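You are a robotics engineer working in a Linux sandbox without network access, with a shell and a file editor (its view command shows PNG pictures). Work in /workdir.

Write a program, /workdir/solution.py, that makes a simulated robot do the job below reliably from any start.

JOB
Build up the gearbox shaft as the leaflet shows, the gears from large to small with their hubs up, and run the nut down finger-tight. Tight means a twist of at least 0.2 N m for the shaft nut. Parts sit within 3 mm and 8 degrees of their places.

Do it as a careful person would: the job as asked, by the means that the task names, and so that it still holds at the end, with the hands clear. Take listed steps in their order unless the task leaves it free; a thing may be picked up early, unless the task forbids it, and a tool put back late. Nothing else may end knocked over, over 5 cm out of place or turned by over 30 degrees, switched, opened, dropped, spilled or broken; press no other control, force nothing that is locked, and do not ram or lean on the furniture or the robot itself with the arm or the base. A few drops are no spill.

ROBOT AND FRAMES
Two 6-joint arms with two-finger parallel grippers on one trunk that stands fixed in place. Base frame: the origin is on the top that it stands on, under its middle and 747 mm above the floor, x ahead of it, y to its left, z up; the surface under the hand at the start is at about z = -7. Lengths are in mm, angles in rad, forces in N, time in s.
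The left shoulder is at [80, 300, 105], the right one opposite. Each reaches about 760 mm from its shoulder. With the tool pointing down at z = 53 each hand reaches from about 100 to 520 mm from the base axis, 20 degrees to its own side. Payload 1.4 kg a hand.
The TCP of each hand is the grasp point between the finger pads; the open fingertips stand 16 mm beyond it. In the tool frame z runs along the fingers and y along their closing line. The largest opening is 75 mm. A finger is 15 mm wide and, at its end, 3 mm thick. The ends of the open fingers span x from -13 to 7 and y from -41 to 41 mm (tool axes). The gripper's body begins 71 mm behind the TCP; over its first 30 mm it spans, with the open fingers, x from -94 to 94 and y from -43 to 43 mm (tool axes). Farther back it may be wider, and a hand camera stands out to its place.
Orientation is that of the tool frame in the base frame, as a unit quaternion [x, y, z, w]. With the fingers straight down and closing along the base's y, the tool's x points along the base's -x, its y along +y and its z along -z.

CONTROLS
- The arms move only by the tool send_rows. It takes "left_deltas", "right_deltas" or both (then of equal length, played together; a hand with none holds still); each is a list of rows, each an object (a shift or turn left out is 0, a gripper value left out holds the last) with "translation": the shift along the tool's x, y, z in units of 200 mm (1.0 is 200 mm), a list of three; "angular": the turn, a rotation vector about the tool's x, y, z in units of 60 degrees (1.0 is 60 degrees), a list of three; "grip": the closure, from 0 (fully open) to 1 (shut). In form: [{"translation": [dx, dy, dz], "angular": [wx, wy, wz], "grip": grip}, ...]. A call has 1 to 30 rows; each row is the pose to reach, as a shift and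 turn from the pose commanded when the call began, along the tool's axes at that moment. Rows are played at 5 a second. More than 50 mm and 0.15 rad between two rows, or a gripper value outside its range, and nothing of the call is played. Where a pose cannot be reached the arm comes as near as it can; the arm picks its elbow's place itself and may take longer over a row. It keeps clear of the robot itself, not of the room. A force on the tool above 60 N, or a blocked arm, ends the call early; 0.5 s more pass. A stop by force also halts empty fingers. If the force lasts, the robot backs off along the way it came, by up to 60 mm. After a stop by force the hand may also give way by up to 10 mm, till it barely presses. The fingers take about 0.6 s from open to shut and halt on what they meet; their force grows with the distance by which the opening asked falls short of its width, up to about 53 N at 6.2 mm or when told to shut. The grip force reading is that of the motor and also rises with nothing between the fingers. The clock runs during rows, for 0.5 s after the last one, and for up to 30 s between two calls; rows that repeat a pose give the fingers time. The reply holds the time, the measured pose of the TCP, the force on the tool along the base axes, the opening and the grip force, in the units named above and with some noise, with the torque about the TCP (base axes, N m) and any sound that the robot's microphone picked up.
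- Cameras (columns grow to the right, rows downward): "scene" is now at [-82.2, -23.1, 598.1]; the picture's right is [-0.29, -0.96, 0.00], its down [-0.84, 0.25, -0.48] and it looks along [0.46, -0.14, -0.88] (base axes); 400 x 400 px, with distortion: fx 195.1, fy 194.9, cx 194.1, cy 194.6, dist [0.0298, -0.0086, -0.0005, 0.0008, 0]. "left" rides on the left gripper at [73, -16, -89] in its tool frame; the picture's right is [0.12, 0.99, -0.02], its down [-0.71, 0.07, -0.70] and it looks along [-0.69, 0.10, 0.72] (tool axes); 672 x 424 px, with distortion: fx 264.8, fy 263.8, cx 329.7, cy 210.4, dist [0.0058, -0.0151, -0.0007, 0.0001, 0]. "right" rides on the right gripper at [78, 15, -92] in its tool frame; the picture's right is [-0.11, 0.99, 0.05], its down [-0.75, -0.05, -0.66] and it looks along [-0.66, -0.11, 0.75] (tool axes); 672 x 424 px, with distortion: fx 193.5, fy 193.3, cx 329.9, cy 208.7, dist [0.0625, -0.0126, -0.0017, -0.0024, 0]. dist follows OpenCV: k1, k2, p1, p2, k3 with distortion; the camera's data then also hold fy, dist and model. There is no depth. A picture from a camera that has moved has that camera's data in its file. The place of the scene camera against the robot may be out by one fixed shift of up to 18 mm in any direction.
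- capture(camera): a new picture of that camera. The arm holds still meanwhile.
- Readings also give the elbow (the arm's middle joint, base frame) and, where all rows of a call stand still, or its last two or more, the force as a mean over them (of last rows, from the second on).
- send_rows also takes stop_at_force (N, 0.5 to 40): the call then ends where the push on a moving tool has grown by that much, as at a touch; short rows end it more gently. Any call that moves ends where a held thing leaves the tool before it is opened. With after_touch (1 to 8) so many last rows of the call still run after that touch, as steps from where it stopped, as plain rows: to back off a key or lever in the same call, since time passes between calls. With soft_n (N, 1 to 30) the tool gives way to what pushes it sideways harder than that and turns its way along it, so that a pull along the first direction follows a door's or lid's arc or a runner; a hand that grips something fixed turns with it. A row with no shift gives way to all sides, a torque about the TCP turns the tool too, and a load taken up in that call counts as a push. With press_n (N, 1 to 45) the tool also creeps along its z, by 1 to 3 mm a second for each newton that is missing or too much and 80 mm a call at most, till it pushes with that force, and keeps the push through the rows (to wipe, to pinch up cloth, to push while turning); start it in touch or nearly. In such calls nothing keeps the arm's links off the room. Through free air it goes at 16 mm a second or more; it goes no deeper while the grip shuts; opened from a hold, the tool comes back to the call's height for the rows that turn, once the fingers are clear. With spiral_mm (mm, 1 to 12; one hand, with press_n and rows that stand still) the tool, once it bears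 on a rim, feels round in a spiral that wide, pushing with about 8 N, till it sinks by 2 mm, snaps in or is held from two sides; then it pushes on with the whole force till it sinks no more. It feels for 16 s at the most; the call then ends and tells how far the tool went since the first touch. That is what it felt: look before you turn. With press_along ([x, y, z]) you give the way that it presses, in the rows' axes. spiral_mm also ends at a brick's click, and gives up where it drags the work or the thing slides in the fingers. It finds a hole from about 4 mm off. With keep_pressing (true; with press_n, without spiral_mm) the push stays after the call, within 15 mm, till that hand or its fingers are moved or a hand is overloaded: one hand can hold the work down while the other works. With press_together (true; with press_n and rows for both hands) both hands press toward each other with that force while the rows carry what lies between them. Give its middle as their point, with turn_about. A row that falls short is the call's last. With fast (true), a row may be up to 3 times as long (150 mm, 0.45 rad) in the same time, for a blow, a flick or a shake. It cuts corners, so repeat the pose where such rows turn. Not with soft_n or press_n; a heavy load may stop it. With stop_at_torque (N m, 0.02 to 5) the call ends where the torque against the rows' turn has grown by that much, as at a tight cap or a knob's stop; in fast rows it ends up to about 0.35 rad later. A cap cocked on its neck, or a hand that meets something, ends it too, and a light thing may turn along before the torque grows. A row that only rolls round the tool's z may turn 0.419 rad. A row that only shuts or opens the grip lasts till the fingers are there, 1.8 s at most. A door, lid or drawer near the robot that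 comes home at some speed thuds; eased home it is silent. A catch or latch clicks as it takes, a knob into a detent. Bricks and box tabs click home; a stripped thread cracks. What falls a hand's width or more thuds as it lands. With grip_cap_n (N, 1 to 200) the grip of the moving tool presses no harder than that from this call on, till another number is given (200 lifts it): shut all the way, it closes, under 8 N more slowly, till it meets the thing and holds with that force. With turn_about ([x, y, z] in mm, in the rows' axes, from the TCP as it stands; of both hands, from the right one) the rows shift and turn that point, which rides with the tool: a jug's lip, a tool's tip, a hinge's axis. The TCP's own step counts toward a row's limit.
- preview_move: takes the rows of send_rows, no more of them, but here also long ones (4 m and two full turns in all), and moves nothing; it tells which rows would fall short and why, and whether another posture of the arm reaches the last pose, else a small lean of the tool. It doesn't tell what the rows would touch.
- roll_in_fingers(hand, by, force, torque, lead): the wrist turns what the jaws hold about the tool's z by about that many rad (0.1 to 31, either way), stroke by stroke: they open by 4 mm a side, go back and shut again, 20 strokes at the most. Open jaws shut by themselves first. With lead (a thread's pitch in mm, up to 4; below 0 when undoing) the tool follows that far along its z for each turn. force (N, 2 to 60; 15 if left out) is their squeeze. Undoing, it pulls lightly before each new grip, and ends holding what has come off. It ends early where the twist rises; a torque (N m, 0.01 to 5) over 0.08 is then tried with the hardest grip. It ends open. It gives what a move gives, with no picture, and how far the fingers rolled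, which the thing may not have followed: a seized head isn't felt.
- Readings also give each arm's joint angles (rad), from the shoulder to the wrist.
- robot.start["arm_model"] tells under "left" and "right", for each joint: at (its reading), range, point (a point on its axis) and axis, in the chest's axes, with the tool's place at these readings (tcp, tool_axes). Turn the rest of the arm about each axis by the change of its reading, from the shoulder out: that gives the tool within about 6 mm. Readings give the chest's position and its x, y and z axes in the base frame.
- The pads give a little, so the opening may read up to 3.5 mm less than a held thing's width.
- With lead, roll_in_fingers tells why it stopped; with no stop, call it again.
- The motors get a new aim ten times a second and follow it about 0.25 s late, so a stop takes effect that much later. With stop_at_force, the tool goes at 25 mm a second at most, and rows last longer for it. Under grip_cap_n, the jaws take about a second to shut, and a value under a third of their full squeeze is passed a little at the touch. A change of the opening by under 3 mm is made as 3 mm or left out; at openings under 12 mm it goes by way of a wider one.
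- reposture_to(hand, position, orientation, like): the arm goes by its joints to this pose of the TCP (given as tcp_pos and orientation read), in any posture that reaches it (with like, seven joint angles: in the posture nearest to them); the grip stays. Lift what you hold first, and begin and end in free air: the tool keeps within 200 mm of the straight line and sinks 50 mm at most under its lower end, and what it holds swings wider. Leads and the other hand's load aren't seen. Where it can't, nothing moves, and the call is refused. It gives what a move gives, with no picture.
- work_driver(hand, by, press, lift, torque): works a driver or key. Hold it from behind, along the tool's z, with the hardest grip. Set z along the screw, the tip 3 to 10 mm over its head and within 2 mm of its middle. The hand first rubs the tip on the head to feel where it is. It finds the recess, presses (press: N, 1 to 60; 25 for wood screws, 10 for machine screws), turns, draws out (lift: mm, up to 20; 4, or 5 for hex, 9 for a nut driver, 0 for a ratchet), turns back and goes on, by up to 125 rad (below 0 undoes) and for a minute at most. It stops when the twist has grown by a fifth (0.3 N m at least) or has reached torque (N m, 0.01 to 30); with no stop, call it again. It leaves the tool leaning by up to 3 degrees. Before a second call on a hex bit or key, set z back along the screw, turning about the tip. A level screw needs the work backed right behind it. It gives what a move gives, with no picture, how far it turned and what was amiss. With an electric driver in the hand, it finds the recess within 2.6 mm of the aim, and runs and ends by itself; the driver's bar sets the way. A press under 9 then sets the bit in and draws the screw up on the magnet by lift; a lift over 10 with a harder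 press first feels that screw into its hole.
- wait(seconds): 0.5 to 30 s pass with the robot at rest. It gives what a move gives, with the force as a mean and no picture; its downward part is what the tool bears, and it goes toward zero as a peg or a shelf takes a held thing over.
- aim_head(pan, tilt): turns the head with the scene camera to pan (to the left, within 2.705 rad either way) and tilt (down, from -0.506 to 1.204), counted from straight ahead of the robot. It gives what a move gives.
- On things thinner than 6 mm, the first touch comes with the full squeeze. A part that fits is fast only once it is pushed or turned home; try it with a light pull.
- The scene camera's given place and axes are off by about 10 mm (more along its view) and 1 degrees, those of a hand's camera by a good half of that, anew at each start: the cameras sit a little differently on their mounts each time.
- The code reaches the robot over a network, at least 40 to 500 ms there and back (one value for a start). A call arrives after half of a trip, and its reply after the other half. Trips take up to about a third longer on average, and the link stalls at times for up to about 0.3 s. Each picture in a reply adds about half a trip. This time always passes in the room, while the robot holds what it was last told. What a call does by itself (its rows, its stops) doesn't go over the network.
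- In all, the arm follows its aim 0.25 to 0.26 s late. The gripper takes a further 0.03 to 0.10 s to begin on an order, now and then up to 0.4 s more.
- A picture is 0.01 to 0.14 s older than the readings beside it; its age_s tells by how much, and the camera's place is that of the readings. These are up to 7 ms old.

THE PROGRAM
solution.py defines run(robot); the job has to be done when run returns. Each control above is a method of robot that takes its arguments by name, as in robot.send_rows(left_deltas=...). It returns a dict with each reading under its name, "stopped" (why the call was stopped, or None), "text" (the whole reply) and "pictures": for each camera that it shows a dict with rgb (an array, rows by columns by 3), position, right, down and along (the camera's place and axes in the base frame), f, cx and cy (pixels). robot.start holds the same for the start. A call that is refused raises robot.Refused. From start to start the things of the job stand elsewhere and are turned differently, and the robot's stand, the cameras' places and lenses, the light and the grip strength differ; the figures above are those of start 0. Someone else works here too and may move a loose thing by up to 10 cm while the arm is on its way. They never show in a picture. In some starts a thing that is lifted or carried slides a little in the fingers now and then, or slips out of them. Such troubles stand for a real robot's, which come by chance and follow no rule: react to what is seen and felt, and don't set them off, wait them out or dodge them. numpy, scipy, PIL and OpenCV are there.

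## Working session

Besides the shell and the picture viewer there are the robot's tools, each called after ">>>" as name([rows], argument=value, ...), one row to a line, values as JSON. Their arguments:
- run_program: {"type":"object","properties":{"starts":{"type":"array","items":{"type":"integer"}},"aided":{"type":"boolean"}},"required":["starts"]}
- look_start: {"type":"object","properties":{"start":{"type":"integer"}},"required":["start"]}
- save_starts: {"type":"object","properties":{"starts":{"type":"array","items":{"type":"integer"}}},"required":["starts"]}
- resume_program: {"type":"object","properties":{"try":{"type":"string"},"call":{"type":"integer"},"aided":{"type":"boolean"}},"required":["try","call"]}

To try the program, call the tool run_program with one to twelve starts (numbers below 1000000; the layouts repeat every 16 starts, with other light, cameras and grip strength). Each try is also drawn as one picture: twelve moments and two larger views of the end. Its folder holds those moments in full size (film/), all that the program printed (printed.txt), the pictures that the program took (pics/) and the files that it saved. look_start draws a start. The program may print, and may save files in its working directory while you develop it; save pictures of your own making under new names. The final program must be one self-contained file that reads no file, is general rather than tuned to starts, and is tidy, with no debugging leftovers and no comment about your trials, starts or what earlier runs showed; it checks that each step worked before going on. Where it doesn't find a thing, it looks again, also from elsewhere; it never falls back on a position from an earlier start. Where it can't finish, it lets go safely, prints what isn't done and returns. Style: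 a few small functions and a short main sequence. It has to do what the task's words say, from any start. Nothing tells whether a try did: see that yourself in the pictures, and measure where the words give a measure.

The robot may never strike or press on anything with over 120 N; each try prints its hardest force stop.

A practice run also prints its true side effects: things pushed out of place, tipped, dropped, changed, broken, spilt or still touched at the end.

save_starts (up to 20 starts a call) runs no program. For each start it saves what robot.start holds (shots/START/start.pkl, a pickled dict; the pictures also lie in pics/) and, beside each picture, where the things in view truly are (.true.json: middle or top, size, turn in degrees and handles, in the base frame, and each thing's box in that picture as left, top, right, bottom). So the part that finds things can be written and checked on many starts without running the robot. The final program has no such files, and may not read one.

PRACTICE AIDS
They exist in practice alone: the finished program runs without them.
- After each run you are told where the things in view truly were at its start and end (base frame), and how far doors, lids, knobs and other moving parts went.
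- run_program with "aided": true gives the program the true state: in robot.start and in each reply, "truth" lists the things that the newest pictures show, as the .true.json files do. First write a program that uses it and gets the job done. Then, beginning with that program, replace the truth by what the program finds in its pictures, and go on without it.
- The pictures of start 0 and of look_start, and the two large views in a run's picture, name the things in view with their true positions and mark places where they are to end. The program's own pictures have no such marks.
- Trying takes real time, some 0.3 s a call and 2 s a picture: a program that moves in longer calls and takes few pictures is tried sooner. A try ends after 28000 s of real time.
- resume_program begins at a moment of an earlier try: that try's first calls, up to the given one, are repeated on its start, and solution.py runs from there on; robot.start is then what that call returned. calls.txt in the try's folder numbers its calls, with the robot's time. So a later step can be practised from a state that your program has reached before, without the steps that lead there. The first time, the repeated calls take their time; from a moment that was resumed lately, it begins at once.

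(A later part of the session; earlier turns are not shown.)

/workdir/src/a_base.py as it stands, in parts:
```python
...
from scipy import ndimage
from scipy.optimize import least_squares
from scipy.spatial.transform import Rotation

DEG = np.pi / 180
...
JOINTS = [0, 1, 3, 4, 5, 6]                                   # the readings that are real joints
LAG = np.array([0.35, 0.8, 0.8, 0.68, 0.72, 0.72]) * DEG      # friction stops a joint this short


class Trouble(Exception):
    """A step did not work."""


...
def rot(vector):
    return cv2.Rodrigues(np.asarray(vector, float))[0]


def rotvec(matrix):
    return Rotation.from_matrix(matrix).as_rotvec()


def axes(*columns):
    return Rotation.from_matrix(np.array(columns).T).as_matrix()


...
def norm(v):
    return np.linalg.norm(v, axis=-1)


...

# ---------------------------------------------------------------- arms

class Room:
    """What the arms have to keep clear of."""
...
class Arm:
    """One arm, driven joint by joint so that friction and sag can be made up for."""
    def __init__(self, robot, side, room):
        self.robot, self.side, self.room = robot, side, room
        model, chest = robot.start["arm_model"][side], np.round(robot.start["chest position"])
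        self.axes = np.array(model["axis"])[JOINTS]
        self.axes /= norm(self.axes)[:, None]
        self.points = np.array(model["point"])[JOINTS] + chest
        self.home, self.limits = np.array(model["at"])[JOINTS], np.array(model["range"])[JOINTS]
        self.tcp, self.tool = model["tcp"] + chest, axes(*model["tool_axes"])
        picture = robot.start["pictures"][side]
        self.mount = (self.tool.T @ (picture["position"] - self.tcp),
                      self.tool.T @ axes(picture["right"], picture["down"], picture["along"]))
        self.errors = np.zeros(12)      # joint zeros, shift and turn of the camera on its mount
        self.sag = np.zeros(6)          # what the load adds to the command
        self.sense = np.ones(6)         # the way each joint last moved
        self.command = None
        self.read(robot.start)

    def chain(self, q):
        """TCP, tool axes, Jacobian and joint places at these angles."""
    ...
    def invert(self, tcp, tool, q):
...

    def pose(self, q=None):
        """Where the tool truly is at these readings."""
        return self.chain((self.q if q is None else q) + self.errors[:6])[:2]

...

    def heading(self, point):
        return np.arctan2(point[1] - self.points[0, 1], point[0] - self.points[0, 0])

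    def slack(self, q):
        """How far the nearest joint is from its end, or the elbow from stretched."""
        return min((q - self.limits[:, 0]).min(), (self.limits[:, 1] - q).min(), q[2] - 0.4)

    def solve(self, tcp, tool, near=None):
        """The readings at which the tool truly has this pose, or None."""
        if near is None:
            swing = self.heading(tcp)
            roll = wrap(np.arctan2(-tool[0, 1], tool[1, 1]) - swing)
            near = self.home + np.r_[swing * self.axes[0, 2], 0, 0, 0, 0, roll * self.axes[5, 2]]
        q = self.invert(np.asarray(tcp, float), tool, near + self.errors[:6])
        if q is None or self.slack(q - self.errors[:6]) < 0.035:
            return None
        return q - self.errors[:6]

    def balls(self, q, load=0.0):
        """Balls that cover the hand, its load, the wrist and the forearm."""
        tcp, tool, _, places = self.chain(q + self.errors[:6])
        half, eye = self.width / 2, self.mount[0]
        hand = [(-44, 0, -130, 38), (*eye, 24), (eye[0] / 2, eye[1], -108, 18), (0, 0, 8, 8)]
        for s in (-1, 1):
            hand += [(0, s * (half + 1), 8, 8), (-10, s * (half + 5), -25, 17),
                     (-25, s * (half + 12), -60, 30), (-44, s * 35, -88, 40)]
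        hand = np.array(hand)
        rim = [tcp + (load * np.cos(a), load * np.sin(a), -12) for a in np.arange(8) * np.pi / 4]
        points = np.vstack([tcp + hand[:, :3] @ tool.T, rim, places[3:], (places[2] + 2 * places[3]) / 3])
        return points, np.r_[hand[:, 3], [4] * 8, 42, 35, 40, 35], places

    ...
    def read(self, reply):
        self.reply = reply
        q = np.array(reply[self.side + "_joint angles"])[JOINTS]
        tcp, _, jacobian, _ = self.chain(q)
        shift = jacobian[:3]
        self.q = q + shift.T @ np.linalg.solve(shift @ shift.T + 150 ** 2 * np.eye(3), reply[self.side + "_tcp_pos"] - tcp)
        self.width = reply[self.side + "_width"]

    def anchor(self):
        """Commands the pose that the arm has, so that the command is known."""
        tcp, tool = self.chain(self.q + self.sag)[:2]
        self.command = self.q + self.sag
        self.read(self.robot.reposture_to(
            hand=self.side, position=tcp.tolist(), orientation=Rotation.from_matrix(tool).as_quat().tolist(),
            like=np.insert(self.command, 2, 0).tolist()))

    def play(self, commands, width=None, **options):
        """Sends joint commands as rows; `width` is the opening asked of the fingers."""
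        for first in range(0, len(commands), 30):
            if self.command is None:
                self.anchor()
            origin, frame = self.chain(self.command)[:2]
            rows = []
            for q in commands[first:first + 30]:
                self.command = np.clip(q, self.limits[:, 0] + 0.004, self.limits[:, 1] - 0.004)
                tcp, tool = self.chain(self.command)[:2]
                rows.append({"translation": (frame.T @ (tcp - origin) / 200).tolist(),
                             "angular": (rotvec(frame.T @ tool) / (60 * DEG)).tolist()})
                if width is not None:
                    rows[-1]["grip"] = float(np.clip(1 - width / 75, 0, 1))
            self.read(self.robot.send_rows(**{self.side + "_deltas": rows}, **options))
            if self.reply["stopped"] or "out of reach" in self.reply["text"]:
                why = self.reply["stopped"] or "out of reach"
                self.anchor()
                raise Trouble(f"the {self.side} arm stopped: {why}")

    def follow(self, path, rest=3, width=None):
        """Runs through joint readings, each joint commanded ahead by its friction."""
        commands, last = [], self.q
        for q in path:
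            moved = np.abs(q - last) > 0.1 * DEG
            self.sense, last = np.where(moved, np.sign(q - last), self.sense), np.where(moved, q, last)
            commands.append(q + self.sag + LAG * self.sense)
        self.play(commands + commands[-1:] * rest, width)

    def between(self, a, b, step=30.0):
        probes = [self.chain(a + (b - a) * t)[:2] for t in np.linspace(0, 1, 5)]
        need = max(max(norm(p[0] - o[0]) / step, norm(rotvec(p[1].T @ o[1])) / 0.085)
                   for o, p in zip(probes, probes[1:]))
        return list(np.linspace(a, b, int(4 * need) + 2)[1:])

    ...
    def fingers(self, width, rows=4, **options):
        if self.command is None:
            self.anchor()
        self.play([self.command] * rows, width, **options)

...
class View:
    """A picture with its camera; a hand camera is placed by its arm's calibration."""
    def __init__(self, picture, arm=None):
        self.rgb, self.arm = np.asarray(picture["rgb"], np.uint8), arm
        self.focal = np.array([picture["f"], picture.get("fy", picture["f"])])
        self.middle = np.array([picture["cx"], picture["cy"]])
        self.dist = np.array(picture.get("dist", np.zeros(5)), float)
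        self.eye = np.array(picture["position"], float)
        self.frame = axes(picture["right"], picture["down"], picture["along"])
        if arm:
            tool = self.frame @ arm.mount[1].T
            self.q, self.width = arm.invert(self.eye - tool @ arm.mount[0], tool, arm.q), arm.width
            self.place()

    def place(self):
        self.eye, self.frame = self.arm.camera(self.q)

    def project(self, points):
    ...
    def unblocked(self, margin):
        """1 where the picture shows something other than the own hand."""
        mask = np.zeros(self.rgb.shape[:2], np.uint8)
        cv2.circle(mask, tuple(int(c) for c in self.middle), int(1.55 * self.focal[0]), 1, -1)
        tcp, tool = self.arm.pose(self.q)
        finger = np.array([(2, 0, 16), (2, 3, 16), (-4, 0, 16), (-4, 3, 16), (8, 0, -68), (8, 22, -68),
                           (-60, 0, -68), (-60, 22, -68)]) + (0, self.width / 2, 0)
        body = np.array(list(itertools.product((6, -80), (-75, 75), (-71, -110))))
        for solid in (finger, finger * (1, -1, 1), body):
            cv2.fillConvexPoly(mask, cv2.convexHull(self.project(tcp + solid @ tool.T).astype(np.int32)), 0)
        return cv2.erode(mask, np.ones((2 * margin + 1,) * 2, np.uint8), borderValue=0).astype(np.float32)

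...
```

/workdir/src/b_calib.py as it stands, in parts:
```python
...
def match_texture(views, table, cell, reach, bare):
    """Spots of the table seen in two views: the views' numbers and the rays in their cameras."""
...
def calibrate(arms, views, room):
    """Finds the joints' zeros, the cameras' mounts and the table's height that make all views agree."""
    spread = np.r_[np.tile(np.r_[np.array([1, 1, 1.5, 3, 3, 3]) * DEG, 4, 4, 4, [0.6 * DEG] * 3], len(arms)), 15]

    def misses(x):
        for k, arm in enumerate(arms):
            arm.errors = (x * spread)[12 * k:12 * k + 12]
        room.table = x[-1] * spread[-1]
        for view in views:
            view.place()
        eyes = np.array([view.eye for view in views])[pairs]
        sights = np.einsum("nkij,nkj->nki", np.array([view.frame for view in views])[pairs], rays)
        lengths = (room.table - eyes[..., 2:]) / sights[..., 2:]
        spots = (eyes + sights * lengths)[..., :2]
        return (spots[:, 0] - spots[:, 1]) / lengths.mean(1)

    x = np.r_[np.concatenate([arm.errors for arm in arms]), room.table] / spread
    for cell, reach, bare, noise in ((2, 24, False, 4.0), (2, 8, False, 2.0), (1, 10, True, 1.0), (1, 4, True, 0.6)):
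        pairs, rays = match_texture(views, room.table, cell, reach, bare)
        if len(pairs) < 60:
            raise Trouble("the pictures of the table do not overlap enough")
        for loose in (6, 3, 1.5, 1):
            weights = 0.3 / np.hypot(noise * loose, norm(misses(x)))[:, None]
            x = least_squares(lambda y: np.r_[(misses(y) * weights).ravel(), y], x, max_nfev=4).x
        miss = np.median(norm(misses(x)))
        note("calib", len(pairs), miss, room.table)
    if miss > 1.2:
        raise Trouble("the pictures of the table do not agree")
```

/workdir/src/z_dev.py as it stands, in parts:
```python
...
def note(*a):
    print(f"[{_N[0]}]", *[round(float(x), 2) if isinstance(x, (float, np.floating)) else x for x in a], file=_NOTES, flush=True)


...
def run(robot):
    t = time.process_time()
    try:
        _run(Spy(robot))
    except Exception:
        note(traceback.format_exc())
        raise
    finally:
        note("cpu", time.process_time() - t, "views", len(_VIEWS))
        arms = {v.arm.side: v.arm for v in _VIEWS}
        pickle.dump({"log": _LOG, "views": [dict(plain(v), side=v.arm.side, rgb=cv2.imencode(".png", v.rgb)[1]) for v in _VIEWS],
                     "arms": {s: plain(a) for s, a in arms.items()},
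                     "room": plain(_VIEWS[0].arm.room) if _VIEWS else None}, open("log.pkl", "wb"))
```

>>> run_program(starts=[2], aided=true)

```text
start 2: the program crashed; ended at 164 s after 87 calls; force stops 0; side effects: none; picture: runs/008_start2/film.png
truly, at the start (base frame, mm): large ball bearing middle [117.0, -35.0, 5.0], turned -84.0 degrees; large gear middle [432.0, 218.0, 8.0], turned -47.0 degrees; medium splined gear middle [219.0, -21.0, 8.0], turned -143.0 degrees; brass selector sleeve middle [361.0, 57.0, 6.0], turned -5.0 degrees; medium plain gear middle [276.0, 192.0, 8.0], turned -69.0 degrees; small gear middle [408.0, -137.0, 8.0], turned 125.0 degrees; black spacer middle [214.0, -206.0, 5.0], turned 64.0 degrees; small ball bearing middle [371.0, -285.0, 4.0], turned 76.0 degrees; shaft washer middle [275.0, -96.0, 18.0], turned -90.0 degrees; shaft nut middle [223.0, 59.0, 3.0], turned 158.0 degrees; toothed steel plate middle [410.0, 423.0, 18.0], turned -74.0 degrees; toothed steel plate middle [293.0, 422.0, 18.0], turned -90.0 degrees; clutch spring middle [408.0, 530.0, 24.0], turned -83.0 degrees; knurled spring nut middle [307.0, 533.0, 19.0], turned -104.0 degrees; clutch spring middle [362.0, 560.0, 24.0], turned -93.0 degrees; brass thrust button middle [459.0, 572.0, 12.0], turned -90.0 degrees
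truly, at the end (base frame, mm): large ball bearing middle [117.0, -35.0, 5.0], turned -84.0 degrees; large gear middle [432.0, 218.0, 8.0], turned -47.0 degrees; medium splined gear middle [219.0, -21.0, 8.0], turned -143.0 degrees; brass selector sleeve middle [361.0, 57.0, 6.0], turned -5.0 degrees; medium plain gear middle [276.0, 192.0, 8.0], turned -69.0 degrees; small gear middle [408.0, -137.0, 8.0], turned 125.0 degrees; black spacer middle [214.0, -206.0, 5.0], turned 64.0 degrees; small ball bearing middle [371.0, -285.0, 4.0], turned 76.0 degrees; shaft washer middle [275.0, -96.0, 18.0], turned -90.0 degrees; shaft nut middle [223.0, 59.0, 3.0], turned 158.0 degrees; toothed steel plate middle [410.0, 423.0, 18.0], turned -74.0 degrees; toothed steel plate middle [293.0, 422.0, 18.0], turned -90.0 degrees; clutch spring middle [408.0, 530.0, 24.0], turned -83.0 degrees; knurled spring nut middle [307.0, 533.0, 19.0], turned -104.0 degrees; clutch spring middle [362.0, 560.0, 24.0], turned -93.0 degrees; brass thrust button middle [459.0, 572.0, 12.0], turned -90.0 degrees
Traceback (most recent call last):
  File "solution.py", line 544, in run
    _run(Spy(robot))
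    ~~~~^^^^^^^^^^^^
  File "solution.py", line 467, in run
    room, arms, views, rng = prepare(robot)
                             ~~~~~~~^^^^^^^
  File "solution.py", line 459, in prepare
    views += survey(arm, targets * 2, rng)
             ~~~~~~^^^^^^^^^^^^^^^^^^^^^^^
  File "solution.py", line 362, in survey
    arm.travel(q)
    ~~~~~~~~~~^^^
  File "solution.py", line 249, in travel
    self.follow(path, width=width)
    ~~~~~~~~~~~^^^^^^^^^^^^^^^^^^^
  File "solution.py", line 202, in follow
    self.play(commands + commands[-1:] * rest, width)
    ~~~~~~~~~^^^^^^^^^^^^^^^^^^^^^^^^^^^^^^^^^^^^^^^^
  File "solution.py", line 189, in play
    self.read(self.robot.send_rows(**{self.side + "_deltas": rows}, **options))
              ~~~~~~~~~~~~~~~~~~~~^^^^^^^^^^^^^^^^^^^^^^^^^^^^^^^^^^^^^^^^^^^^
  File "solution.py", line 509, in call
    r = getattr(self.robot, name)(**k)
Refused: row 2 steps farther than a row can; nothing moved
```

```bash
cd /workdir; cat runs/008*/notes.txt | cut -c1-250
```

```text
[0] [(323.62778, -100.208435, 45, 175), (308.95178, 7.3364325, 45, 175)]
[86] Traceback (most recent call last):
  File "solution.py", line 544, in run
    _run(Spy(robot))
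    ~~~~^^^^^^^^^^^^
  File "solution.py", line 467, in run
    room, arms, views, rng = prepare(robot)
                             ~~~~~~~^^^^^^^
  File "solution.py", line 459, in prepare
    views += survey(arm, targets * 2, rng)
             ~~~~~~^^^^^^^^^^^^^^^^^^^^^^^
  File "solution.py", line 362, in survey
    arm.travel(q)
    ~~~~~~~~~~^^^
  File "solution.py", line 249, in travel
    self.follow(path, width=width)
    ~~~~~~~~~~~^^^^^^^^^^^^^^^^^^^
  File "solution.py", line 202, in follow
    self.play(commands + commands[-1:] * rest, width)
    ~~~~~~~~~^^^^^^^^^^^^^^^^^^^^^^^^^^^^^^^^^^^^^^^^
  File "solution.py", line 189, in play
    self.read(self.robot.send_rows(**{self.side + "_deltas": rows}, **options))
              ~~~~~~~~~~~~~~~~~~~~^^^^^^^^^^^^^^^^^^^^^^^^^^^^^^^^^^^^^^^^^^^^
  File "solution.py", line 509, in call
    r = getattr(self.robot, name)(**k)
           ~~~~~~~~~~~~^^
Refused: row 2 steps farther than a row can; nothing moved

[86] cpu 4.78 views 39
```

```bash
cd /workdir && python3 - <<'E'
f='src/a_base.py'; s=open(f).read()
a=s.index("    def play(self"); b=s.index("    def follow(self")
s=s[:a]+'''    def play(self, commands, width=None, **options):
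        """Sends joint commands as rows; `width` is the opening asked of the fingers."""
        commands = np.clip(commands, self.limits[:, 0] + 0.004, self.limits[:, 1] - 0.004)
        commands = [q for a, b in zip([self.command, *commands], commands) for q in self.between(a, b, 45, 0.135)]
        for first in range(0, len(commands), 30):
            origin, frame = self.chain(self.command)[:2]
            rows = []
            for q in commands[first:first + 30]:
                tcp, tool = self.chain(q)[:2]
                rows.append({"translation": (frame.T @ (tcp - origin) / 200).tolist(),
                             "angular": (rotvec(frame.T @ tool) / (60 * DEG)).tolist()})
                if width is not None:
                    rows[-1]["grip"] = float(np.clip(1 - width / 75, 0, 1))
            self.read(self.robot.send_rows(**{self.side + "_deltas": rows}, **options))
            self.command = q
            if self.reply["stopped"] or "out of reach" in self.reply["text"]:
                why = self.reply["stopped"] or "out of reach"
                self.anchor()
                raise Trouble(f"the {self.side} arm stopped: {why}")

'''+s[b:]
s=s.replace("def between(self, a, b, step=30.0):","def between(self, a, b, step=30.0, turn=0.1):").replace("o[1])) / 0.085)","o[1])) / turn)")
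s=s.replace("""        self.command = None
        self.read(robot.start)
""","""        self.read(robot.start)
        self.anchor()
""")
s=s.replace("""        if self.command is None:
            self.anchor()
        self.play([self.command] * rows""","""        self.play([self.command] * rows""")
open(f,'w').write(s)
f='src/z_dev.py'; s=open(f).read()
s=s.replace("""        note(traceback.format_exc())
        raise
""","""        note(traceback.format_exc()[-900:])
        print("CRASH", traceback.format_exc()[-150:])
""")
open(f,'w').write(s)
E
cat src/a_base.py src/b_calib.py dev/e4.py src/z_dev.py > solution.py
```

```text
(no output)
```

>>> run_program(starts=[2], aided=true)

```text
start 2: the program ran to its end; ended at 175 s after 93 calls; force stops 0; side effects: none; picture: runs/009_start2/film.png
truly, at the start (base frame, mm): large ball bearing middle [117.0, -35.0, 5.0], turned -84.0 degrees; large gear middle [432.0, 218.0, 8.0], turned -47.0 degrees; medium splined gear middle [219.0, -21.0, 8.0], turned -143.0 degrees; brass selector sleeve middle [361.0, 57.0, 6.0], turned -5.0 degrees; medium plain gear middle [276.0, 192.0, 8.0], turned -69.0 degrees; small gear middle [408.0, -137.0, 8.0], turned 125.0 degrees; black spacer middle [214.0, -206.0, 5.0], turned 64.0 degrees; small ball bearing middle [371.0, -285.0, 4.0], turned 76.0 degrees; shaft washer middle [275.0, -96.0, 18.0], turned -90.0 degrees; shaft nut middle [223.0, 59.0, 3.0], turned 158.0 degrees; toothed steel plate middle [410.0, 423.0, 18.0], turned -74.0 degrees; toothed steel plate middle [293.0, 422.0, 18.0], turned -90.0 degrees; clutch spring middle [408.0, 530.0, 24.0], turned -83.0 degrees; knurled spring nut middle [307.0, 533.0, 19.0], turned -104.0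 degrees; clutch spring middle [362.0, 560.0, 24.0], turned -93.0 degrees; brass thrust button middle [459.0, 572.0, 12.0], turned -90.0 degrees
truly, at the end (base frame, mm): large ball bearing middle [117.0, -35.0, 5.0], turned -84.0 degrees; large gear middle [432.0, 218.0, 8.0], turned -47.0 degrees; medium splined gear middle [219.0, -21.0, 8.0], turned -143.0 degrees; brass selector sleeve middle [361.0, 57.0, 6.0], turned -5.0 degrees; medium plain gear middle [276.0, 192.0, 8.0], turned -69.0 degrees; small gear middle [408.0, -137.0, 8.0], turned 125.0 degrees; black spacer middle [214.0, -206.0, 5.0], turned 64.0 degrees; small ball bearing middle [371.0, -285.0, 4.0], turned 76.0 degrees; shaft washer middle [275.0, -96.0, 18.0], turned -90.0 degrees; shaft nut middle [223.0, 59.0, 3.0], turned 158.0 degrees; toothed steel plate middle [410.0, 423.0, 18.0], turned -74.0 degrees; toothed steel plate middle [293.0, 422.0, 18.0], turned -90.0 degrees; clutch spring middle [408.0, 530.0, 24.0], turned -83.0 degrees; knurled spring nut middle [307.0, 533.0, 19.0], turned -104.0 degrees; clutch spring middle [362.0, 560.0, 24.0], turned -93.0 degrees; brass thrust button middle [459.0, 572.0, 12.0], turned -90.0 degrees
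CRASH on.py", line 439, in calibrate
    raise Trouble("the pictures of the table do not agree")
<run_path>.Trouble: the pictures of the table do not agree
```

```bash
cd /workdir; cat runs/009*/notes.txt | cut -c1-250
```

```text
[2] [(323.62778, -100.208435, 45, 175), (308.95178, 7.3364325, 45, 175)]
[93] calib 3782 2.17 2.72
[93] calib 4352 2.09 2.98
[93] calib 4616 1.8 2.33
[93] calib 4272 1.65 2.2
[93] Traceback (most recent call last):
  File "solution.py", line 542, in run
    _run(Spy(robot))
    ~~~~^^^^^^^^^^^^
  File "solution.py", line 465, in run
    room, arms, views, rng = prepare(robot)
                             ~~~~~~~^^^^^^^
  File "solution.py", line 459, in prepare
    calibrate(arms, views, room)
    ~~~~~~~~~^^^^^^^^^^^^^^^^^^^
  File "solution.py", line 439, in calibrate
    raise Trouble("the pictures of the table do not agree")
<run_path>.Trouble: the pictures of the table do not agree

[93] cpu 27.66 views 41
```

```bash
cd /workdir && cat > dev/off.py <<'E'
import sys,pickle,glob,time,os
import numpy as np
np.set_printoptions(precision=2,suppress=True,linewidth=220,legacy="1.25")
def note(*a): print(*[round(float(x),2) if isinstance(x,(float,np.floating)) else x for x in a])
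for _f in sorted(glob.glob('/workdir/src/[a-y]_*.py')): exec(compile(open(_f).read(),_f,'exec'))
def rundir(n): return glob.glob('/workdir/runs/%03d_*'%int(n))[0]
def load(n):
    D=pickle.load(open(rundir(n)+'/log.pkl','rb'))
    room=Room(); vars(room).update(D['room']); arms={}
    for s,d in D['arms'].items():
        a=Arm.__new__(Arm); vars(a).update(d); a.room=room; arms[s]=a
    views=[]
    for d in D['views']:
        v=View.__new__(View); vars(v).update(d); v.arm=arms[d['side']]; v.rgb=cv2.imdecode(d['rgb'],1); views.append(v)
    return room,arms,views,D['log']
def grid_img(ims,cols,name='/workdir/dev/o.png'):
    ims=list(ims)
    while len(ims)%cols: ims.append(ims[0]*0)
    cv2.imwrite(name,np.vstack([np.hstack(ims[i:i+cols]) for i in range(0,len(ims),cols)])[:,:,::-1])
E
python3 - <<'E'
f='/workdir/src/b_calib.py'; s=open(f).read()
s=s.replace("""            x = least_squares(lambda y: np.r_[(misses(y) * weights).ravel(), y], x, max_nfev=4).x
""","""            x = newton_step(lambda y: np.r_[(misses(y) * weights).ravel(), y], x)
""").replace("(6, 3, 1.5, 1)","(8, 4, 2, 1, 1)")
open(f,'w').write(s)
f='/workdir/src/a_base.py'; s=open(f).read()
s=s.replace('''# ---------------------------------------------------------------- arms''','''def newton_step(residuals, x):
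    """One Gauss-Newton step toward the least sum of squares."""
    now = residuals(x)
    slopes = np.array([(residuals(x + nudge) - now) / 1e-4 for nudge in np.eye(len(x)) * 1e-4])
    return x - np.linalg.solve(slopes @ slopes.T, slopes @ now)


# ---------------------------------------------------------------- arms''').replace("from scipy.optimize import least_squares\n","")
open(f,'w').write(s)
E
cd dev; cat > t.py <<'E'
from off import *
room,arms,views,log=load(9)
for a in arms.values(): a.errors*=0
room.table=-5
for v in views: v.place()
print(np.array([np.abs(np.array(log[v.n-2][2][v.side+'_joint angles'])[JOINTS]-v.q).max()/DEG for v in views]))
t=time.time()
try: calibrate(list(arms.values()),views,room)
except Trouble: pass
print(time.time()-t)
for arm in arms.values(): note(arm.side, arm.errors[:6] / DEG, arm.errors[6:9], arm.errors[9:] / DEG)
grid_img([(v.rgb*(0.5+0.5*v.unblocked(0))[...,None]).astype(np.uint8) for v in (views[3],views[30])],2)
E
python3 t.py
```

```text
[0.08 0.04 0.07 0.04 0.07 0.09 0.15 0.16 0.04 0.1  0.06 0.08 0.11 0.06 0.07 0.11 0.1  0.12 0.12 0.07 0.09 0.1  0.07 0.14 0.12 0.09 0.13 0.1  0.06 0.07 0.07 0.09 0.09 0.15 0.13 0.09 0.06 0.06 0.09 0.11 0.17]
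calib 3782 2.17 2.73
calib 4353 2.09 2.97
calib 4625 1.79 2.31
calib 4263 1.65 2.2
17.161077976226807
left [ 1.03  0.18 -0.42 -2.46 -0.77  1.9 ] [ 3.18  1.29 -6.01] [ 0.26 -0.07 -0.15]
right [-0.99  0.02 -0.09  0.31  1.17  3.25] [ 1.69  1.39 -5.73] [-0.6  -0.01  0.07]
```

View /workdir/dev/o.png

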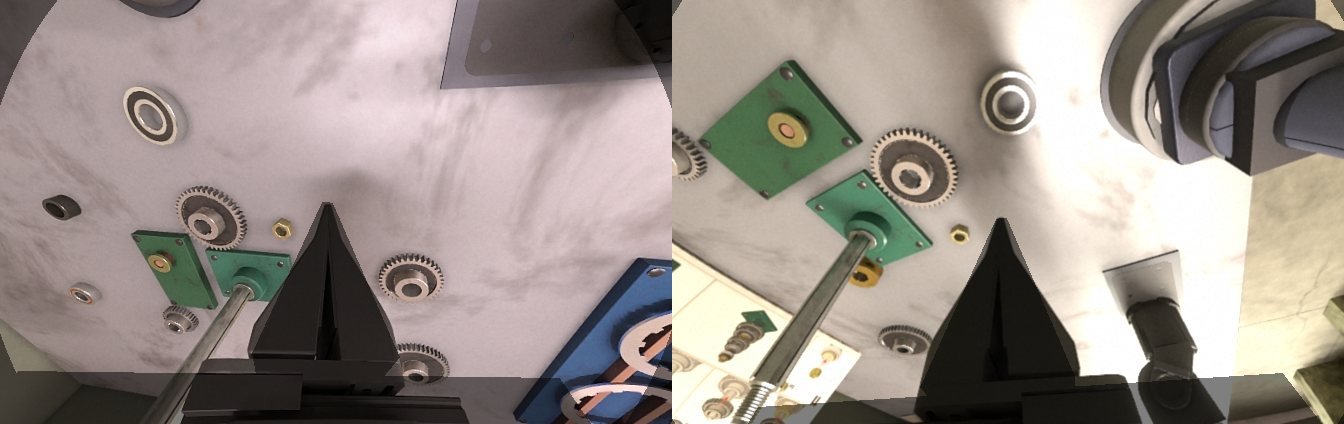

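```bash
cd /workdir/dev; cat > t2.py <<'E'
from off import *
room,arms,views,log=load(sys.argv[1]); arms=list(arms.values()); views=views[:41]
def grav(a,q):
    p,Rr,Jm,P=a.chain(q); A=Jm[3:].T
    ms=[(1,1.2,(P[1]+P[2])/2),(2,0.9,(P[2]+P[3])/2),(3,0.45,(P[3]+P[4])/2),(4,0.35,P[5]),(5,0.7,p+Rr@[-35,0,-95])]
    return np.array([sum(A[j]@np.cross(c-P[j],[0,0,-9.8e-3*m]) for k,m,c in ms if k>=j) for j in range(6)])
for v in views:
    v.g=grav(v.arm,v.q); r=log[v.n-2][2]
    prev=[e[2] for e in log[:v.n-2] if v.side+'_joint angles' in e[2]][-1]
    v.d=np.sign(v.q-np.array(prev[v.side+'_joint angles'])[JOINTS])
N=35
sp=np.r_[np.array([1,1,1.5,3,3,3])*DEG,4,4,4,[.6*DEG]*3,6,6,6,.5*DEG,.5*DEG,[.5*DEG]*6,[.2*DEG]*6,[.2*DEG]*6]
def place(x,use):
    room.table=x[-1]*15
    for v in views:
        k=arms.index(v.arm); e=x[N*k:N*k+N]*sp*use; a=v.arm
        p,T=a.chain(v.q+e[:6]+e[17:23]*v.g+e[23:29]*np.tanh(v.g/.08)+e[29:35]*v.d)[:2]; B=rot([e[15],e[16],0])
        v.eye=B@(p+T@(a.mount[0]+e[6:9])-a.points[0])+a.points[0]+e[12:15]; v.frame=B@T@rot(e[9:12])@a.mount[1]
def misses(x,use):
    place(x,use)
    eyes = np.array([view.eye for view in views])[pairs]
    sights = np.einsum("nkij,nkj->nki", np.array([view.frame for view in views])[pairs], rays)
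    lengths = (room.table - eyes[..., 2:]) / sights[..., 2:]
    spots = (eyes + sights * lengths)[..., :2]
    return (spots[:, 0] - spots[:, 1]) / lengths.mean(1)
def fit(x,use,noise):
    for loose in (8,4,2,1,1):
        w=0.3/np.hypot(noise*loose,norm(misses(x,use)))[:,None]
        x=newton_step(lambda y:np.r_[(misses(y,use)*w).ravel(),y],x)
    return x,np.percentile(norm(misses(x,use)),[50,90])
U=lambda *r:np.isin(np.arange(N),np.r_[r])*1.
x=np.zeros(2*N+1)
for reach in (10,5):
    pairs,rays=match_texture(views,room.table,1,reach,True); x,m=fit(x,U(slice(0,23)),.5)
for name,u in (('shift',U(slice(0,15))),('+tilt',U(slice(0,17))),('shift+flex',U(slice(0,15),slice(17,23))),('+gsign',U(slice(0,15),slice(17,29))),('+dir',U(slice(0,15),slice(17,35))),('all',U(slice(0,35)))):
    y,m=fit(x,u,.4); print(name,m,round(room.table,2))
    if name in('shift','shift+flex','+dir'):
      for k,a in enumerate(arms):
        e=y[N*k:N*k+N]*sp*u; print('   ',e[:6]/DEG,e[6:9],e[9:12]/DEG,e[12:15],e[18:22]/DEG,e[26:29]/DEG,e[29:]/DEG)
E
python3 t2.py 9
```

```text
shift [1.57 3.4 ] 2.76
    [ 0.52  0.2  -1.6  -1.66 -0.84  1.91] [ 3.32  1.28 -5.29] [ 0.34  0.02 -0.15] [-3.11  3.15 -2.7 ] [0. 0. 0. 0.] [0. 0. 0.] [0. 0. 0. 0. 0. 0.]
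    [-0.37  0.2  -0.2   0.17  1.03  3.26] [ 2.11  1.71 -5.32] [-0.49 -0.    0.06] [ 3.11 -3.15  2.26] [0. 0. 0. 0.] [0. 0. 0.] [0. 0. 0. 0. 0. 0.]
+tilt [1.4  3.01] 3.95
shift+flex [1.41 3.1 ] -0.44
    [ 0.52 -0.19 -1.27 -1.99 -0.9   1.88] [ 2.99  1.33 -2.29] [ 0.31  0.11 -0.15] [-3.04  2.08 -2.22] [0.04 0.03 0.47 0.91] [0. 0. 0.] [0. 0. 0. 0. 0. 0.]
    [-0.36 -0.46  0.93 -0.62  1.07  3.32] [ 1.12  1.78 -4.57] [-0.49  0.17  0.05] [ 3.04 -2.08  2.29] [ 0.06 -0.02  0.54  0.33] [0. 0. 0.] [0. 0. 0. 0. 0. 0.]
+gsign [1.3  2.92] -1.29
+dir [0.83 2.09] -2.13
    [ 0.67  0.59 -1.13 -2.82 -0.88  1.82] [ 3.47  1.62 -2.23] [ 0.39  0.09 -0.17] [-3.62  2.31 -0.09] [-0.01  0.06  0.52  0.16] [ 0.08  0.15 -0.03] [-0.14  0.04 -0.01  0.05 -0.11 -0.13]
    [-0.42 -0.63  0.97 -0.51  1.07  3.34] [ 0.65  1.92 -3.61] [-0.47  0.24  0.04] [ 3.62 -2.31  0.43] [ 0.06 -0.03  0.21  0.27] [0.21 0.06 0.16] [-0.14 -0.03 -0.02 -0.02 -0.06 -0.04]
all [0.49 1.18] -0.2
```

```bash
cd /workdir/dev; cat > t3.py <<'E'
from off import *
import copy
room,arms,views,log=load(sys.argv[1]); arms=list(arms.values()); views=views[:int(sys.argv[2])]
def grav(a,q):
    p,Rr,Jm,P=a.chain(q); A=Jm[3:].T
    ms=[(1,1.2,(P[1]+P[2])/2),(2,0.9,(P[2]+P[3])/2),(3,0.45,(P[3]+P[4])/2),(4,0.35,P[5]),(5,0.7,p+Rr@[-35,0,-95])]
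    return np.array([sum(A[j]@np.cross(c-P[j],[0,0,-9.8e-3*m]) for k,m,c in ms if k>=j) for j in range(6)])
for v in views:
    v.g=grav(v.arm,v.q); r=log[v.n-2][2]
    prev=[e[2] for e in log[:v.n-2] if v.side+'_joint angles' in e[2]][-1]
    v.d=getattr(v,'sense',np.sign(v.q-np.array(prev[v.side+'_joint angles'])[JOINTS]))
G=dict(off=np.array([1,1,1.5,3,3,3])*DEG,mp=[4]*3,mr=[.6*DEG]*3,shift=[6]*3,tilt=[.5*DEG]*2,flex=[.5*DEG]*6,gs=[.2*DEG]*6,dir=[.2*DEG]*6,gain=[.01]*6,links=[1.5]*4,mis=[.3*DEG]*15,f=[.004])
sp=np.concatenate(list(G.values())); N=len(sp); ix={}; o=0
for k,v in G.items(): ix[k]=slice(o,o+len(v)); o+=len(v)
FS=np.ones(len(views))
def place(x,use):
    room.table=x[-1]*15; AA=[]
    for k,a in enumerate(arms):
        e=x[N*k:N*k+N]*sp*use; e={n:e[s] for n,s in ix.items()}; b=copy.copy(a); b.points=a.points.copy(); b.tcp=a.tcp.copy(); b.axes=a.axes.copy()
        for j,l in zip((1,2,3),e['links']):
            d=a.points[j+1]-a.points[j] if j<3 else np.array([0,0,-1.]); d=d/norm(d)*l; b.points[j+1:]+=d; b.tcp+=d
        b.points[1:,0]+=e['links'][3]; b.tcp[0]+=e['links'][3]
        for j in range(1,6): b.axes[j]=rot(e['mis'][3*j-3:3*j])@a.axes[j]
        AA.append((b,e,rot([*e['tilt'],0]),rot(e['mr'])))
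    for i,v in enumerate(views):
        a,e,B,M=AA[arms.index(v.arm)]; FS[i]=1+e['f'][0]
        p,T=a.chain(v.q+e['off']+e['flex']*v.g+e['gs']*np.tanh(v.g/.08)+e['dir']*v.d+e['gain']*(v.q-a.home))[:2]
        v.eye=B@(p+T@(a.mount[0]+e['mp'])-a.points[0])+a.points[0]+e['shift']; v.frame=B@T@M@a.mount[1]
def misses(x,use):
    place(x,use)
    eyes = np.array([view.eye for view in views])[pairs]; rr=rays.copy(); rr[...,2]*=FS[pairs]
    sights = np.einsum("nkij,nkj->nki", np.array([view.frame for view in views])[pairs], rr)
    lengths = (room.table - eyes[..., 2:]) / sights[..., 2:]
    spots = (eyes + sights * lengths)[..., :2]
    return (spots[:, 0] - spots[:, 1]) / lengths.mean(1)
def fit(x,use,noise,ls=(4,1,1)):
    act=np.r_[use,use,1]>0; x=x*act
    def full(y): z=np.zeros(len(x)); z[act]=y; return z
    for loose in ls:
        w=0.3/np.hypot(noise*loose,norm(misses(x,use)))[:,None]
        x=full(newton_step(lambda y:np.r_[(misses(full(y),use)*w).ravel(),y],x[act]))
    return x,np.percentile(norm(misses(x,use)),[50,90])
def U(names):
    u=np.zeros(N)
    for n in ('off mp mr shift '+names).split(): u[ix[n]]=1
    return u
x=np.zeros(2*N+1)
for reach in (10,5):
    pairs,rays=match_texture(views,room.table,1,reach,True); x,m=fit(x,U('tilt flex dir gs'),.5,(8,4,2,1))
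for names in sys.argv[3:]:
    u=U(names); y,m=fit(x,u,.4); print(names,m,round(room.table,2))
    for k,a in enumerate(arms):
        e=y[N*k:N*k+N]*sp*u; print('   ',*[f"{n}{e[ix[n]]/(1 if n in('mp','shift','links') else .01 if n in('gain','f') else DEG)}" for n in ['shift']+names.split()[-2:]])
E
python3 t3.py 9 41 "dir tilt" "tilt dir flex" "tilt dir gs flex" "tilt dir flex gs gain" "dir flex gs links" "dir flex gs tilt links" "tilt dir flex gs mis" "dir flex gs tilt f"
```

```text
dir tilt [0.84 1.97] 3.39
    shift[-3.44  2.03 -1.08] dir[-0.16  0.02  0.02 -0.03 -0.11 -0.07] tilt[ 0.47 -0.47]
    shift[ 3.44 -2.03  0.54] dir[-0.13 -0.04 -0.02 -0.08 -0.1  -0.06] tilt[ 0.1  -0.83]
tilt dir flex [0.64 1.43] 0.55
    shift[-3.38  0.69 -1.04] dir[-0.15  0.01 -0.01  0.03 -0.1  -0.06] flex[0.   0.04 0.1  0.46 0.6  0.07]
    shift[ 3.38 -0.69  0.95] dir[-0.14 -0.02 -0.02 -0.05 -0.09 -0.06] flex[0.   0.06 0.   0.52 0.83 0.33]
tilt dir gs flex [0.49 1.2 ] -0.24
    shift[-3.52  0.6  -0.92] gs[ 0.   -0.   -0.01  0.13  0.21 -0.07] flex[ 0.    0.05 -0.    0.39 -0.07 -0.03]
    shift[ 3.52 -0.6   0.96] gs[ 0.   -0.    0.01  0.2   0.09  0.05] flex[0.   0.06 0.02 0.2  0.44 0.03]
tilt dir flex gs gain [0.48 1.15] 0.59
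    shift[-3.54  1.14 -0.43] gs[ 0.   -0.   -0.02  0.12  0.21 -0.03] gain[-0.06 -0.31  0.09 -0.21 -0.18  0.04]
    shift[ 3.54 -1.14  0.34] gs[ 0.   -0.    0.    0.22  0.08  0.03] gain[-0.03 -0.15  0.05 -0.63 -0.22 -0.05]
dir flex gs links [0.77 2.01] -2.86
    shift[-3.81  2.24  0.53] gs[ 0.    0.03 -0.02  0.11  0.16  0.01] links[-0.85 -0.48  0.88  0.22]
    shift[ 3.81 -2.24 -0.08] gs[ 0.   -0.01  0.    0.23  0.06  0.09] links[ 0.09  0.75  0.11 -2.71]
dir flex gs tilt links [0.48 1.17] -0.21
    shift[-3.57  0.62 -0.75] tilt[ 0.35 -0.56] links[-0.05  0.    0.02 -0.04]
    shift[ 3.57 -0.62  0.78] tilt[ 0.08 -0.82] links[-0.3   0.54 -0.87 -0.99]
tilt dir flex gs mis [0.45 1.08] -0.19
    shift[-3.83  0.82 -0.45] gs[ 0.    0.   -0.01  0.1   0.19  0.03] mis[ 0.05 -0.   -0.18  0.05 -0.    0.09 -0.13  0.    0.34  0.01  0.01  0.3   0.04 -0.1   0.  ]
    shift[ 3.83 -0.82  0.48] gs[ 0.   -0.    0.01  0.2   0.06  0.03] mis[ 0.06  0.   -0.02  0.04  0.    0.1  -0.1  -0.    0.16  0.    0.09  0.06 -0.18  0.16  0.01]
dir flex gs tilt f [0.49 1.19] -0.18
    shift[-3.51  0.54 -0.84] tilt[ 0.35 -0.58] f[-0.12]
    shift[ 3.51 -0.54  0.87] tilt[ 0.1  -0.85] f[0.12]
```

```bash
cd /workdir && python3 - <<'E'
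f='src/a_base.py'; s=open(f).read()
s=s.replace('''class Trouble(''','''STIFFNESS = np.array([80, 80, 80, 10, 10, 10])                # N m per rad of each joint's servo
ERRORS = {                                                    # what calibrate() finds, and its usual size
    "zero": np.array([1, 1, 1.5, 3, 3, 3]) * DEG, "play": np.full(6, 0.15 * DEG),
    "flex": np.array([0.1, 0.4]) * DEG, "foot": np.full(3, 4.0), "lean": np.full(2, 0.7 * DEG),
    "eye": np.full(3, 4.0), "squint": np.full(3, 0.6 * DEG)}


class Trouble(''').replace("this short\n\n\nSTIFF","this short\nSTIFF")
s=s.replace('''        self.errors = np.zeros(12)      # joint zeros, shift and turn of the camera on its mount
''','''        self.errors = {name: 0 * size for name, size in ERRORS.items()}
        self.mass = 0.0                 # of what the hand holds, in kg
''')
a=s.index("    def pose(self"); b=s.index("    def heading(")
s=s[:a]+'''    def deviation(self, q, sense):
        """True joint angles less their readings: zero errors, flex and play under the weight."""
        tcp, tool, jacobian, places = self.chain(q)
        weights = ((1, 1.2, (places[1] + places[2]) / 2), (2, 0.9, (places[2] + places[3]) / 2),
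                   (3, 0.45, (places[3] + places[4]) / 2), (4, 0.35, places[5]),
                   (5, 0.7, tcp + tool @ (-35, 0, -95)), (5, self.mass, tcp))
        torque = np.zeros(6)
        for link, mass, at in weights:
            lever = (at - places)[:link + 1].T * 9.81e-3 * mass
            torque[:link + 1] += lever[0] * jacobian[4, :link + 1] - lever[1] * jacobian[3, :link + 1]
        e = self.errors
        return e["zero"] + np.repeat(e["flex"], 3) * torque + e["play"] * np.tanh((torque - 0.07 * sense) / 0.05)

    def pose(self, q=None, sense=None):
        """Where the tool truly is at these readings."""
        q = self.q if q is None else q
        tcp, tool = self.chain(q + self.deviation(q, self.sense if sense is None else sense))[:2]
        lean = rot([*self.errors["lean"], 0])
        return self.points[0] + self.errors["foot"] + lean @ (tcp - self.points[0]), lean @ tool

    def camera(self, tcp, tool):
        return tcp + tool @ (self.mount[0] + self.errors["eye"]), tool @ rot(self.errors["squint"]) @ self.mount[1]

'''+s[b:]
s=s.replace('''        q = self.invert(np.asarray(tcp, float), tool, near + self.errors[:6])
        if q is None or self.slack(q - self.errors[:6]) < 0.035:
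            return None
        return q - self.errors[:6]
''','''        lean = rot([*self.errors["lean"], 0])
        q = self.invert(self.points[0] + (tcp - self.points[0] - self.errors["foot"]) @ lean, lean.T @ tool, near)
        if q is None:
            return None
        q = q - self.deviation(q - self.errors["zero"], self.sense)
        return q if self.slack(q) > 0.035 else None
''')
s=s.replace("self.chain(q + self.errors[:6])\n        half","self.chain(q + self.errors[\"zero\"])\n        half")
s=s.replace("""            self.q, self.width = arm.invert(self.eye - tool @ arm.mount[0], tool, arm.q), arm.width
""","""            self.q = arm.invert(self.eye - tool @ arm.mount[0], tool, arm.q)
            self.sense, self.width = arm.sense, arm.width
""")
s=s.replace("""        self.eye, self.frame = self.arm.camera(self.q)
""","""        self.tcp, self.tool = self.arm.pose(self.q, self.sense)
        self.eye, self.frame = self.arm.camera(self.tcp, self.tool)
""")
s=s.replace("        tcp, tool = self.arm.pose(self.q)\n        finger","        finger").replace("self.project(tcp + solid @ tool.T)","self.project(self.tcp + solid @ self.tool.T)")
s=s.replace("(6, -80), (-75, 75), (-71, -110)","(8, -80), (-60, 60), (-68, -110)")
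open(f,'w').write(s)
f='src/b_calib.py'; s=open(f).read()
a=s.index('    spread = np.r_['); b=s.index("        for view in views:\n            view.place()")
s=s[:a]+'''    def misses(x):
        values = iter(x)
        for arm in arms:
            arm.errors = {name: size * [next(values) for _ in size] for name, size in ERRORS.items()}
        room.table = 15 * next(values) - 5
'''+s[b:]
s=s.replace("    x = np.r_[np.concatenate([arm.errors for arm in arms]), room.table] / spread","    x = np.zeros(len(arms) * sum(map(len, ERRORS.values())) + 1)").replace("(8, 4, 2, 1, 1)","(6, 2, 1)")
s=s.replace('''Finds the joints' zeros, the cameras' mounts and the table's height''','''Finds the arms' errors and the table's height''')
open(f,'w').write(s)
f='dev/e4.py'; s=open(f).read()
s=s.replace("note(arm.side, arm.errors[:6] / DEG, arm.errors[6:9], arm.errors[9:] / DEG)","note(arm.side, *[f'{k}{v / (1 if k in (\"foot\", \"eye\") else DEG)}' for k, v in arm.errors.items()])")
open(f,'w').write(s)
E
cat src/a_base.py src/b_calib.py dev/e4.py src/z_dev.py > solution.py
```

```text
(no output)
```

>>> run_program(starts=[2], aided=true)

```text
start 2: the program ran to its end; ended at 478 s after 233 calls; force stops 0; side effects: none; picture: runs/010_start2/film.png
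truly, at the start (base frame, mm): large ball bearing middle [117.0, -35.0, 5.0], turned -84.0 degrees; large gear middle [432.0, 218.0, 8.0], turned -47.0 degrees; medium splined gear middle [219.0, -21.0, 8.0], turned -143.0 degrees; brass selector sleeve middle [361.0, 57.0, 6.0], turned -5.0 degrees; medium plain gear middle [276.0, 192.0, 8.0], turned -69.0 degrees; small gear middle [408.0, -137.0, 8.0], turned 125.0 degrees; black spacer middle [214.0, -206.0, 5.0], turned 64.0 degrees; small ball bearing middle [371.0, -285.0, 4.0], turned 76.0 degrees; shaft washer middle [275.0, -96.0, 18.0], turned -90.0 degrees; shaft nut middle [223.0, 59.0, 3.0], turned 158.0 degrees; toothed steel plate middle [410.0, 423.0, 18.0], turned -74.0 degrees; toothed steel plate middle [293.0, 422.0, 18.0], turned -90.0 degrees; clutch spring middle [408.0, 530.0, 24.0], turned -83.0 degrees; knurled spring nut middle [307.0, 533.0, 19.0], turned -104.0 degrees; clutch spring middle [362.0, 560.0, 24.0], turned -93.0 degrees; brass thrust button middle [459.0, 572.0, 12.0], turned -90.0 degrees
truly, at the end (base frame, mm): large ball bearing middle [117.0, -35.0, 5.0], turned -84.0 degrees; large gear middle [432.0, 218.0, 8.0], turned -47.0 degrees; medium splined gear middle [219.0, -21.0, 8.0], turned -143.0 degrees; brass selector sleeve middle [361.0, 57.0, 6.0], turned -5.0 degrees; medium plain gear middle [206.0, 206.0, 8.0], turned -69.0 degrees; small gear middle [408.0, -137.0, 8.0], turned 125.0 degrees; black spacer middle [214.0, -206.0, 5.0], turned 64.0 degrees; small ball bearing middle [371.0, -285.0, 4.0], turned 76.0 degrees; shaft washer middle [275.0, -96.0, 18.0], turned -90.0 degrees; shaft nut middle [223.0, 59.0, 3.0], turned 158.0 degrees; toothed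 steel plate middle [410.0, 423.0, 18.0], turned -74.0 degrees; toothed steel plate middle [293.0, 422.0, 18.0], turned -90.0 degrees; clutch spring middle [408.0, 530.0, 24.0], turned -83.0 degrees; knurled spring nut middle [307.0, 533.0, 19.0], turned -104.0 degrees; clutch spring middle [362.0, 560.0, 24.0], turned -93.0 degrees; brass thrust button middle [459.0, 572.0, 12.0], turned -90.0 degrees
```

```bash
cd /workdir; cat runs/010*/notes.txt | cut -c1-250
```

```text
[2] [(323.62778, -100.208435, 45, 175), (308.95178, 7.3364325, 45, 175)]
[93] calib 3640 1.66 -0.21
[93] calib 4272 1.26 0.21
[93] calib 4728 0.8 0.09
[93] calib 4631 0.75 0.15
[93] left zero[ 0.66  0.15 -1.35 -2.45 -1.11  1.73] play[ 0.18  0.   -0.01  0.06  0.15  0.09] flex[0.04 0.25] foot[-2.2   1.57 -2.14] lean[ 0.36 -0.43] eye[ 3.84  1.27 -3.09] squint[ 0.24 -0.03 -0.15]
[93] right zero[-0.79 -0.08  0.49 -0.59  0.86  3.26] play[ 0.18 -0.    0.    0.16  0.14  0.04] flex[0.06 0.23] foot[ 2.2  -1.57  1.77] lean[ 0.07 -0.78] eye[ 0.73  1.85 -3.14] squint[-0.38  0.19  0.04]
[96] fingers left 0 41
[98] fingers left 37.5 42
[100] fingers left 75 43
[105] fingers right 0 44
[107] fingers right 37.5 45
[109] fingers right 75 46
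[120] large gear [432.0, 218.0, 8.0] [86.0, 86.0, 19.0] -47.0 [47, 48, 49, 50]
[124] brass selector sleeve [361.0, 57.0, 6.0] [42.0, 42.0, 15.0] -5.0 [51, 52]
[133] medium plain gear [206.0, 206.0, 8.0] [63.0, 63.0, 19.0] -69.0 [53, 54, 55, 56]
[142] shaft nut [223.0, 59.0, 3.0] [18.0, 21.0, 10.0] 158.0 [57, 58, 59, 60]
[151] shaft [61, 62, 63, 64]
[154] top left -1 45 65
[156] top left -0.5 20 66
[158] top left -0.5 45 67
[160] top left 0 20 68
[162] top left 0 45 69
[164] top left 0.5 20 70
[166] top left 0.5 45 71
[168] top left 1 45 72
[177] large ball bearing [117.0, -35.0, 5.0] [44.0, 44.0, 13.0] -84.0 [73, 74, 75, 76]
[185] medium splined gear [219.0, -21.0, 8.0] [74.0, 74.0, 19.0] -143.0 [77, 78, 79, 80]
[185] small gear [408.0, -137.0, 8.0] [52.0, 52.0, 19.0] 125.0 []
[193] black spacer [214.0, -206.0, 5.0] [27.0, 27.0, 13.0] 64.0 [81, 82, 83, 84]
[201] small ball bearing [371.0, -285.0, 4.0] [40.0, 40.0, 11.0] 76.0 [85, 86, 87, 88]
[207] shaft washer [275.0, -96.0, 18.0] [26.0, 26.0, 4.0] -90.0 [89, 90, 91]
[216] shaft [92, 93, 94, 95]
[218] top right -1 45 96
[220] top right -0.5 20 97
[222] top right -0.5 45 98
[224] top right 0 20 99
[226] top right 0 45 100
[228] top right 0.5 20 101
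[230] top right 0.5 45 102
[232] top right 1 45 103
[233] cpu 41.16 views 104
```

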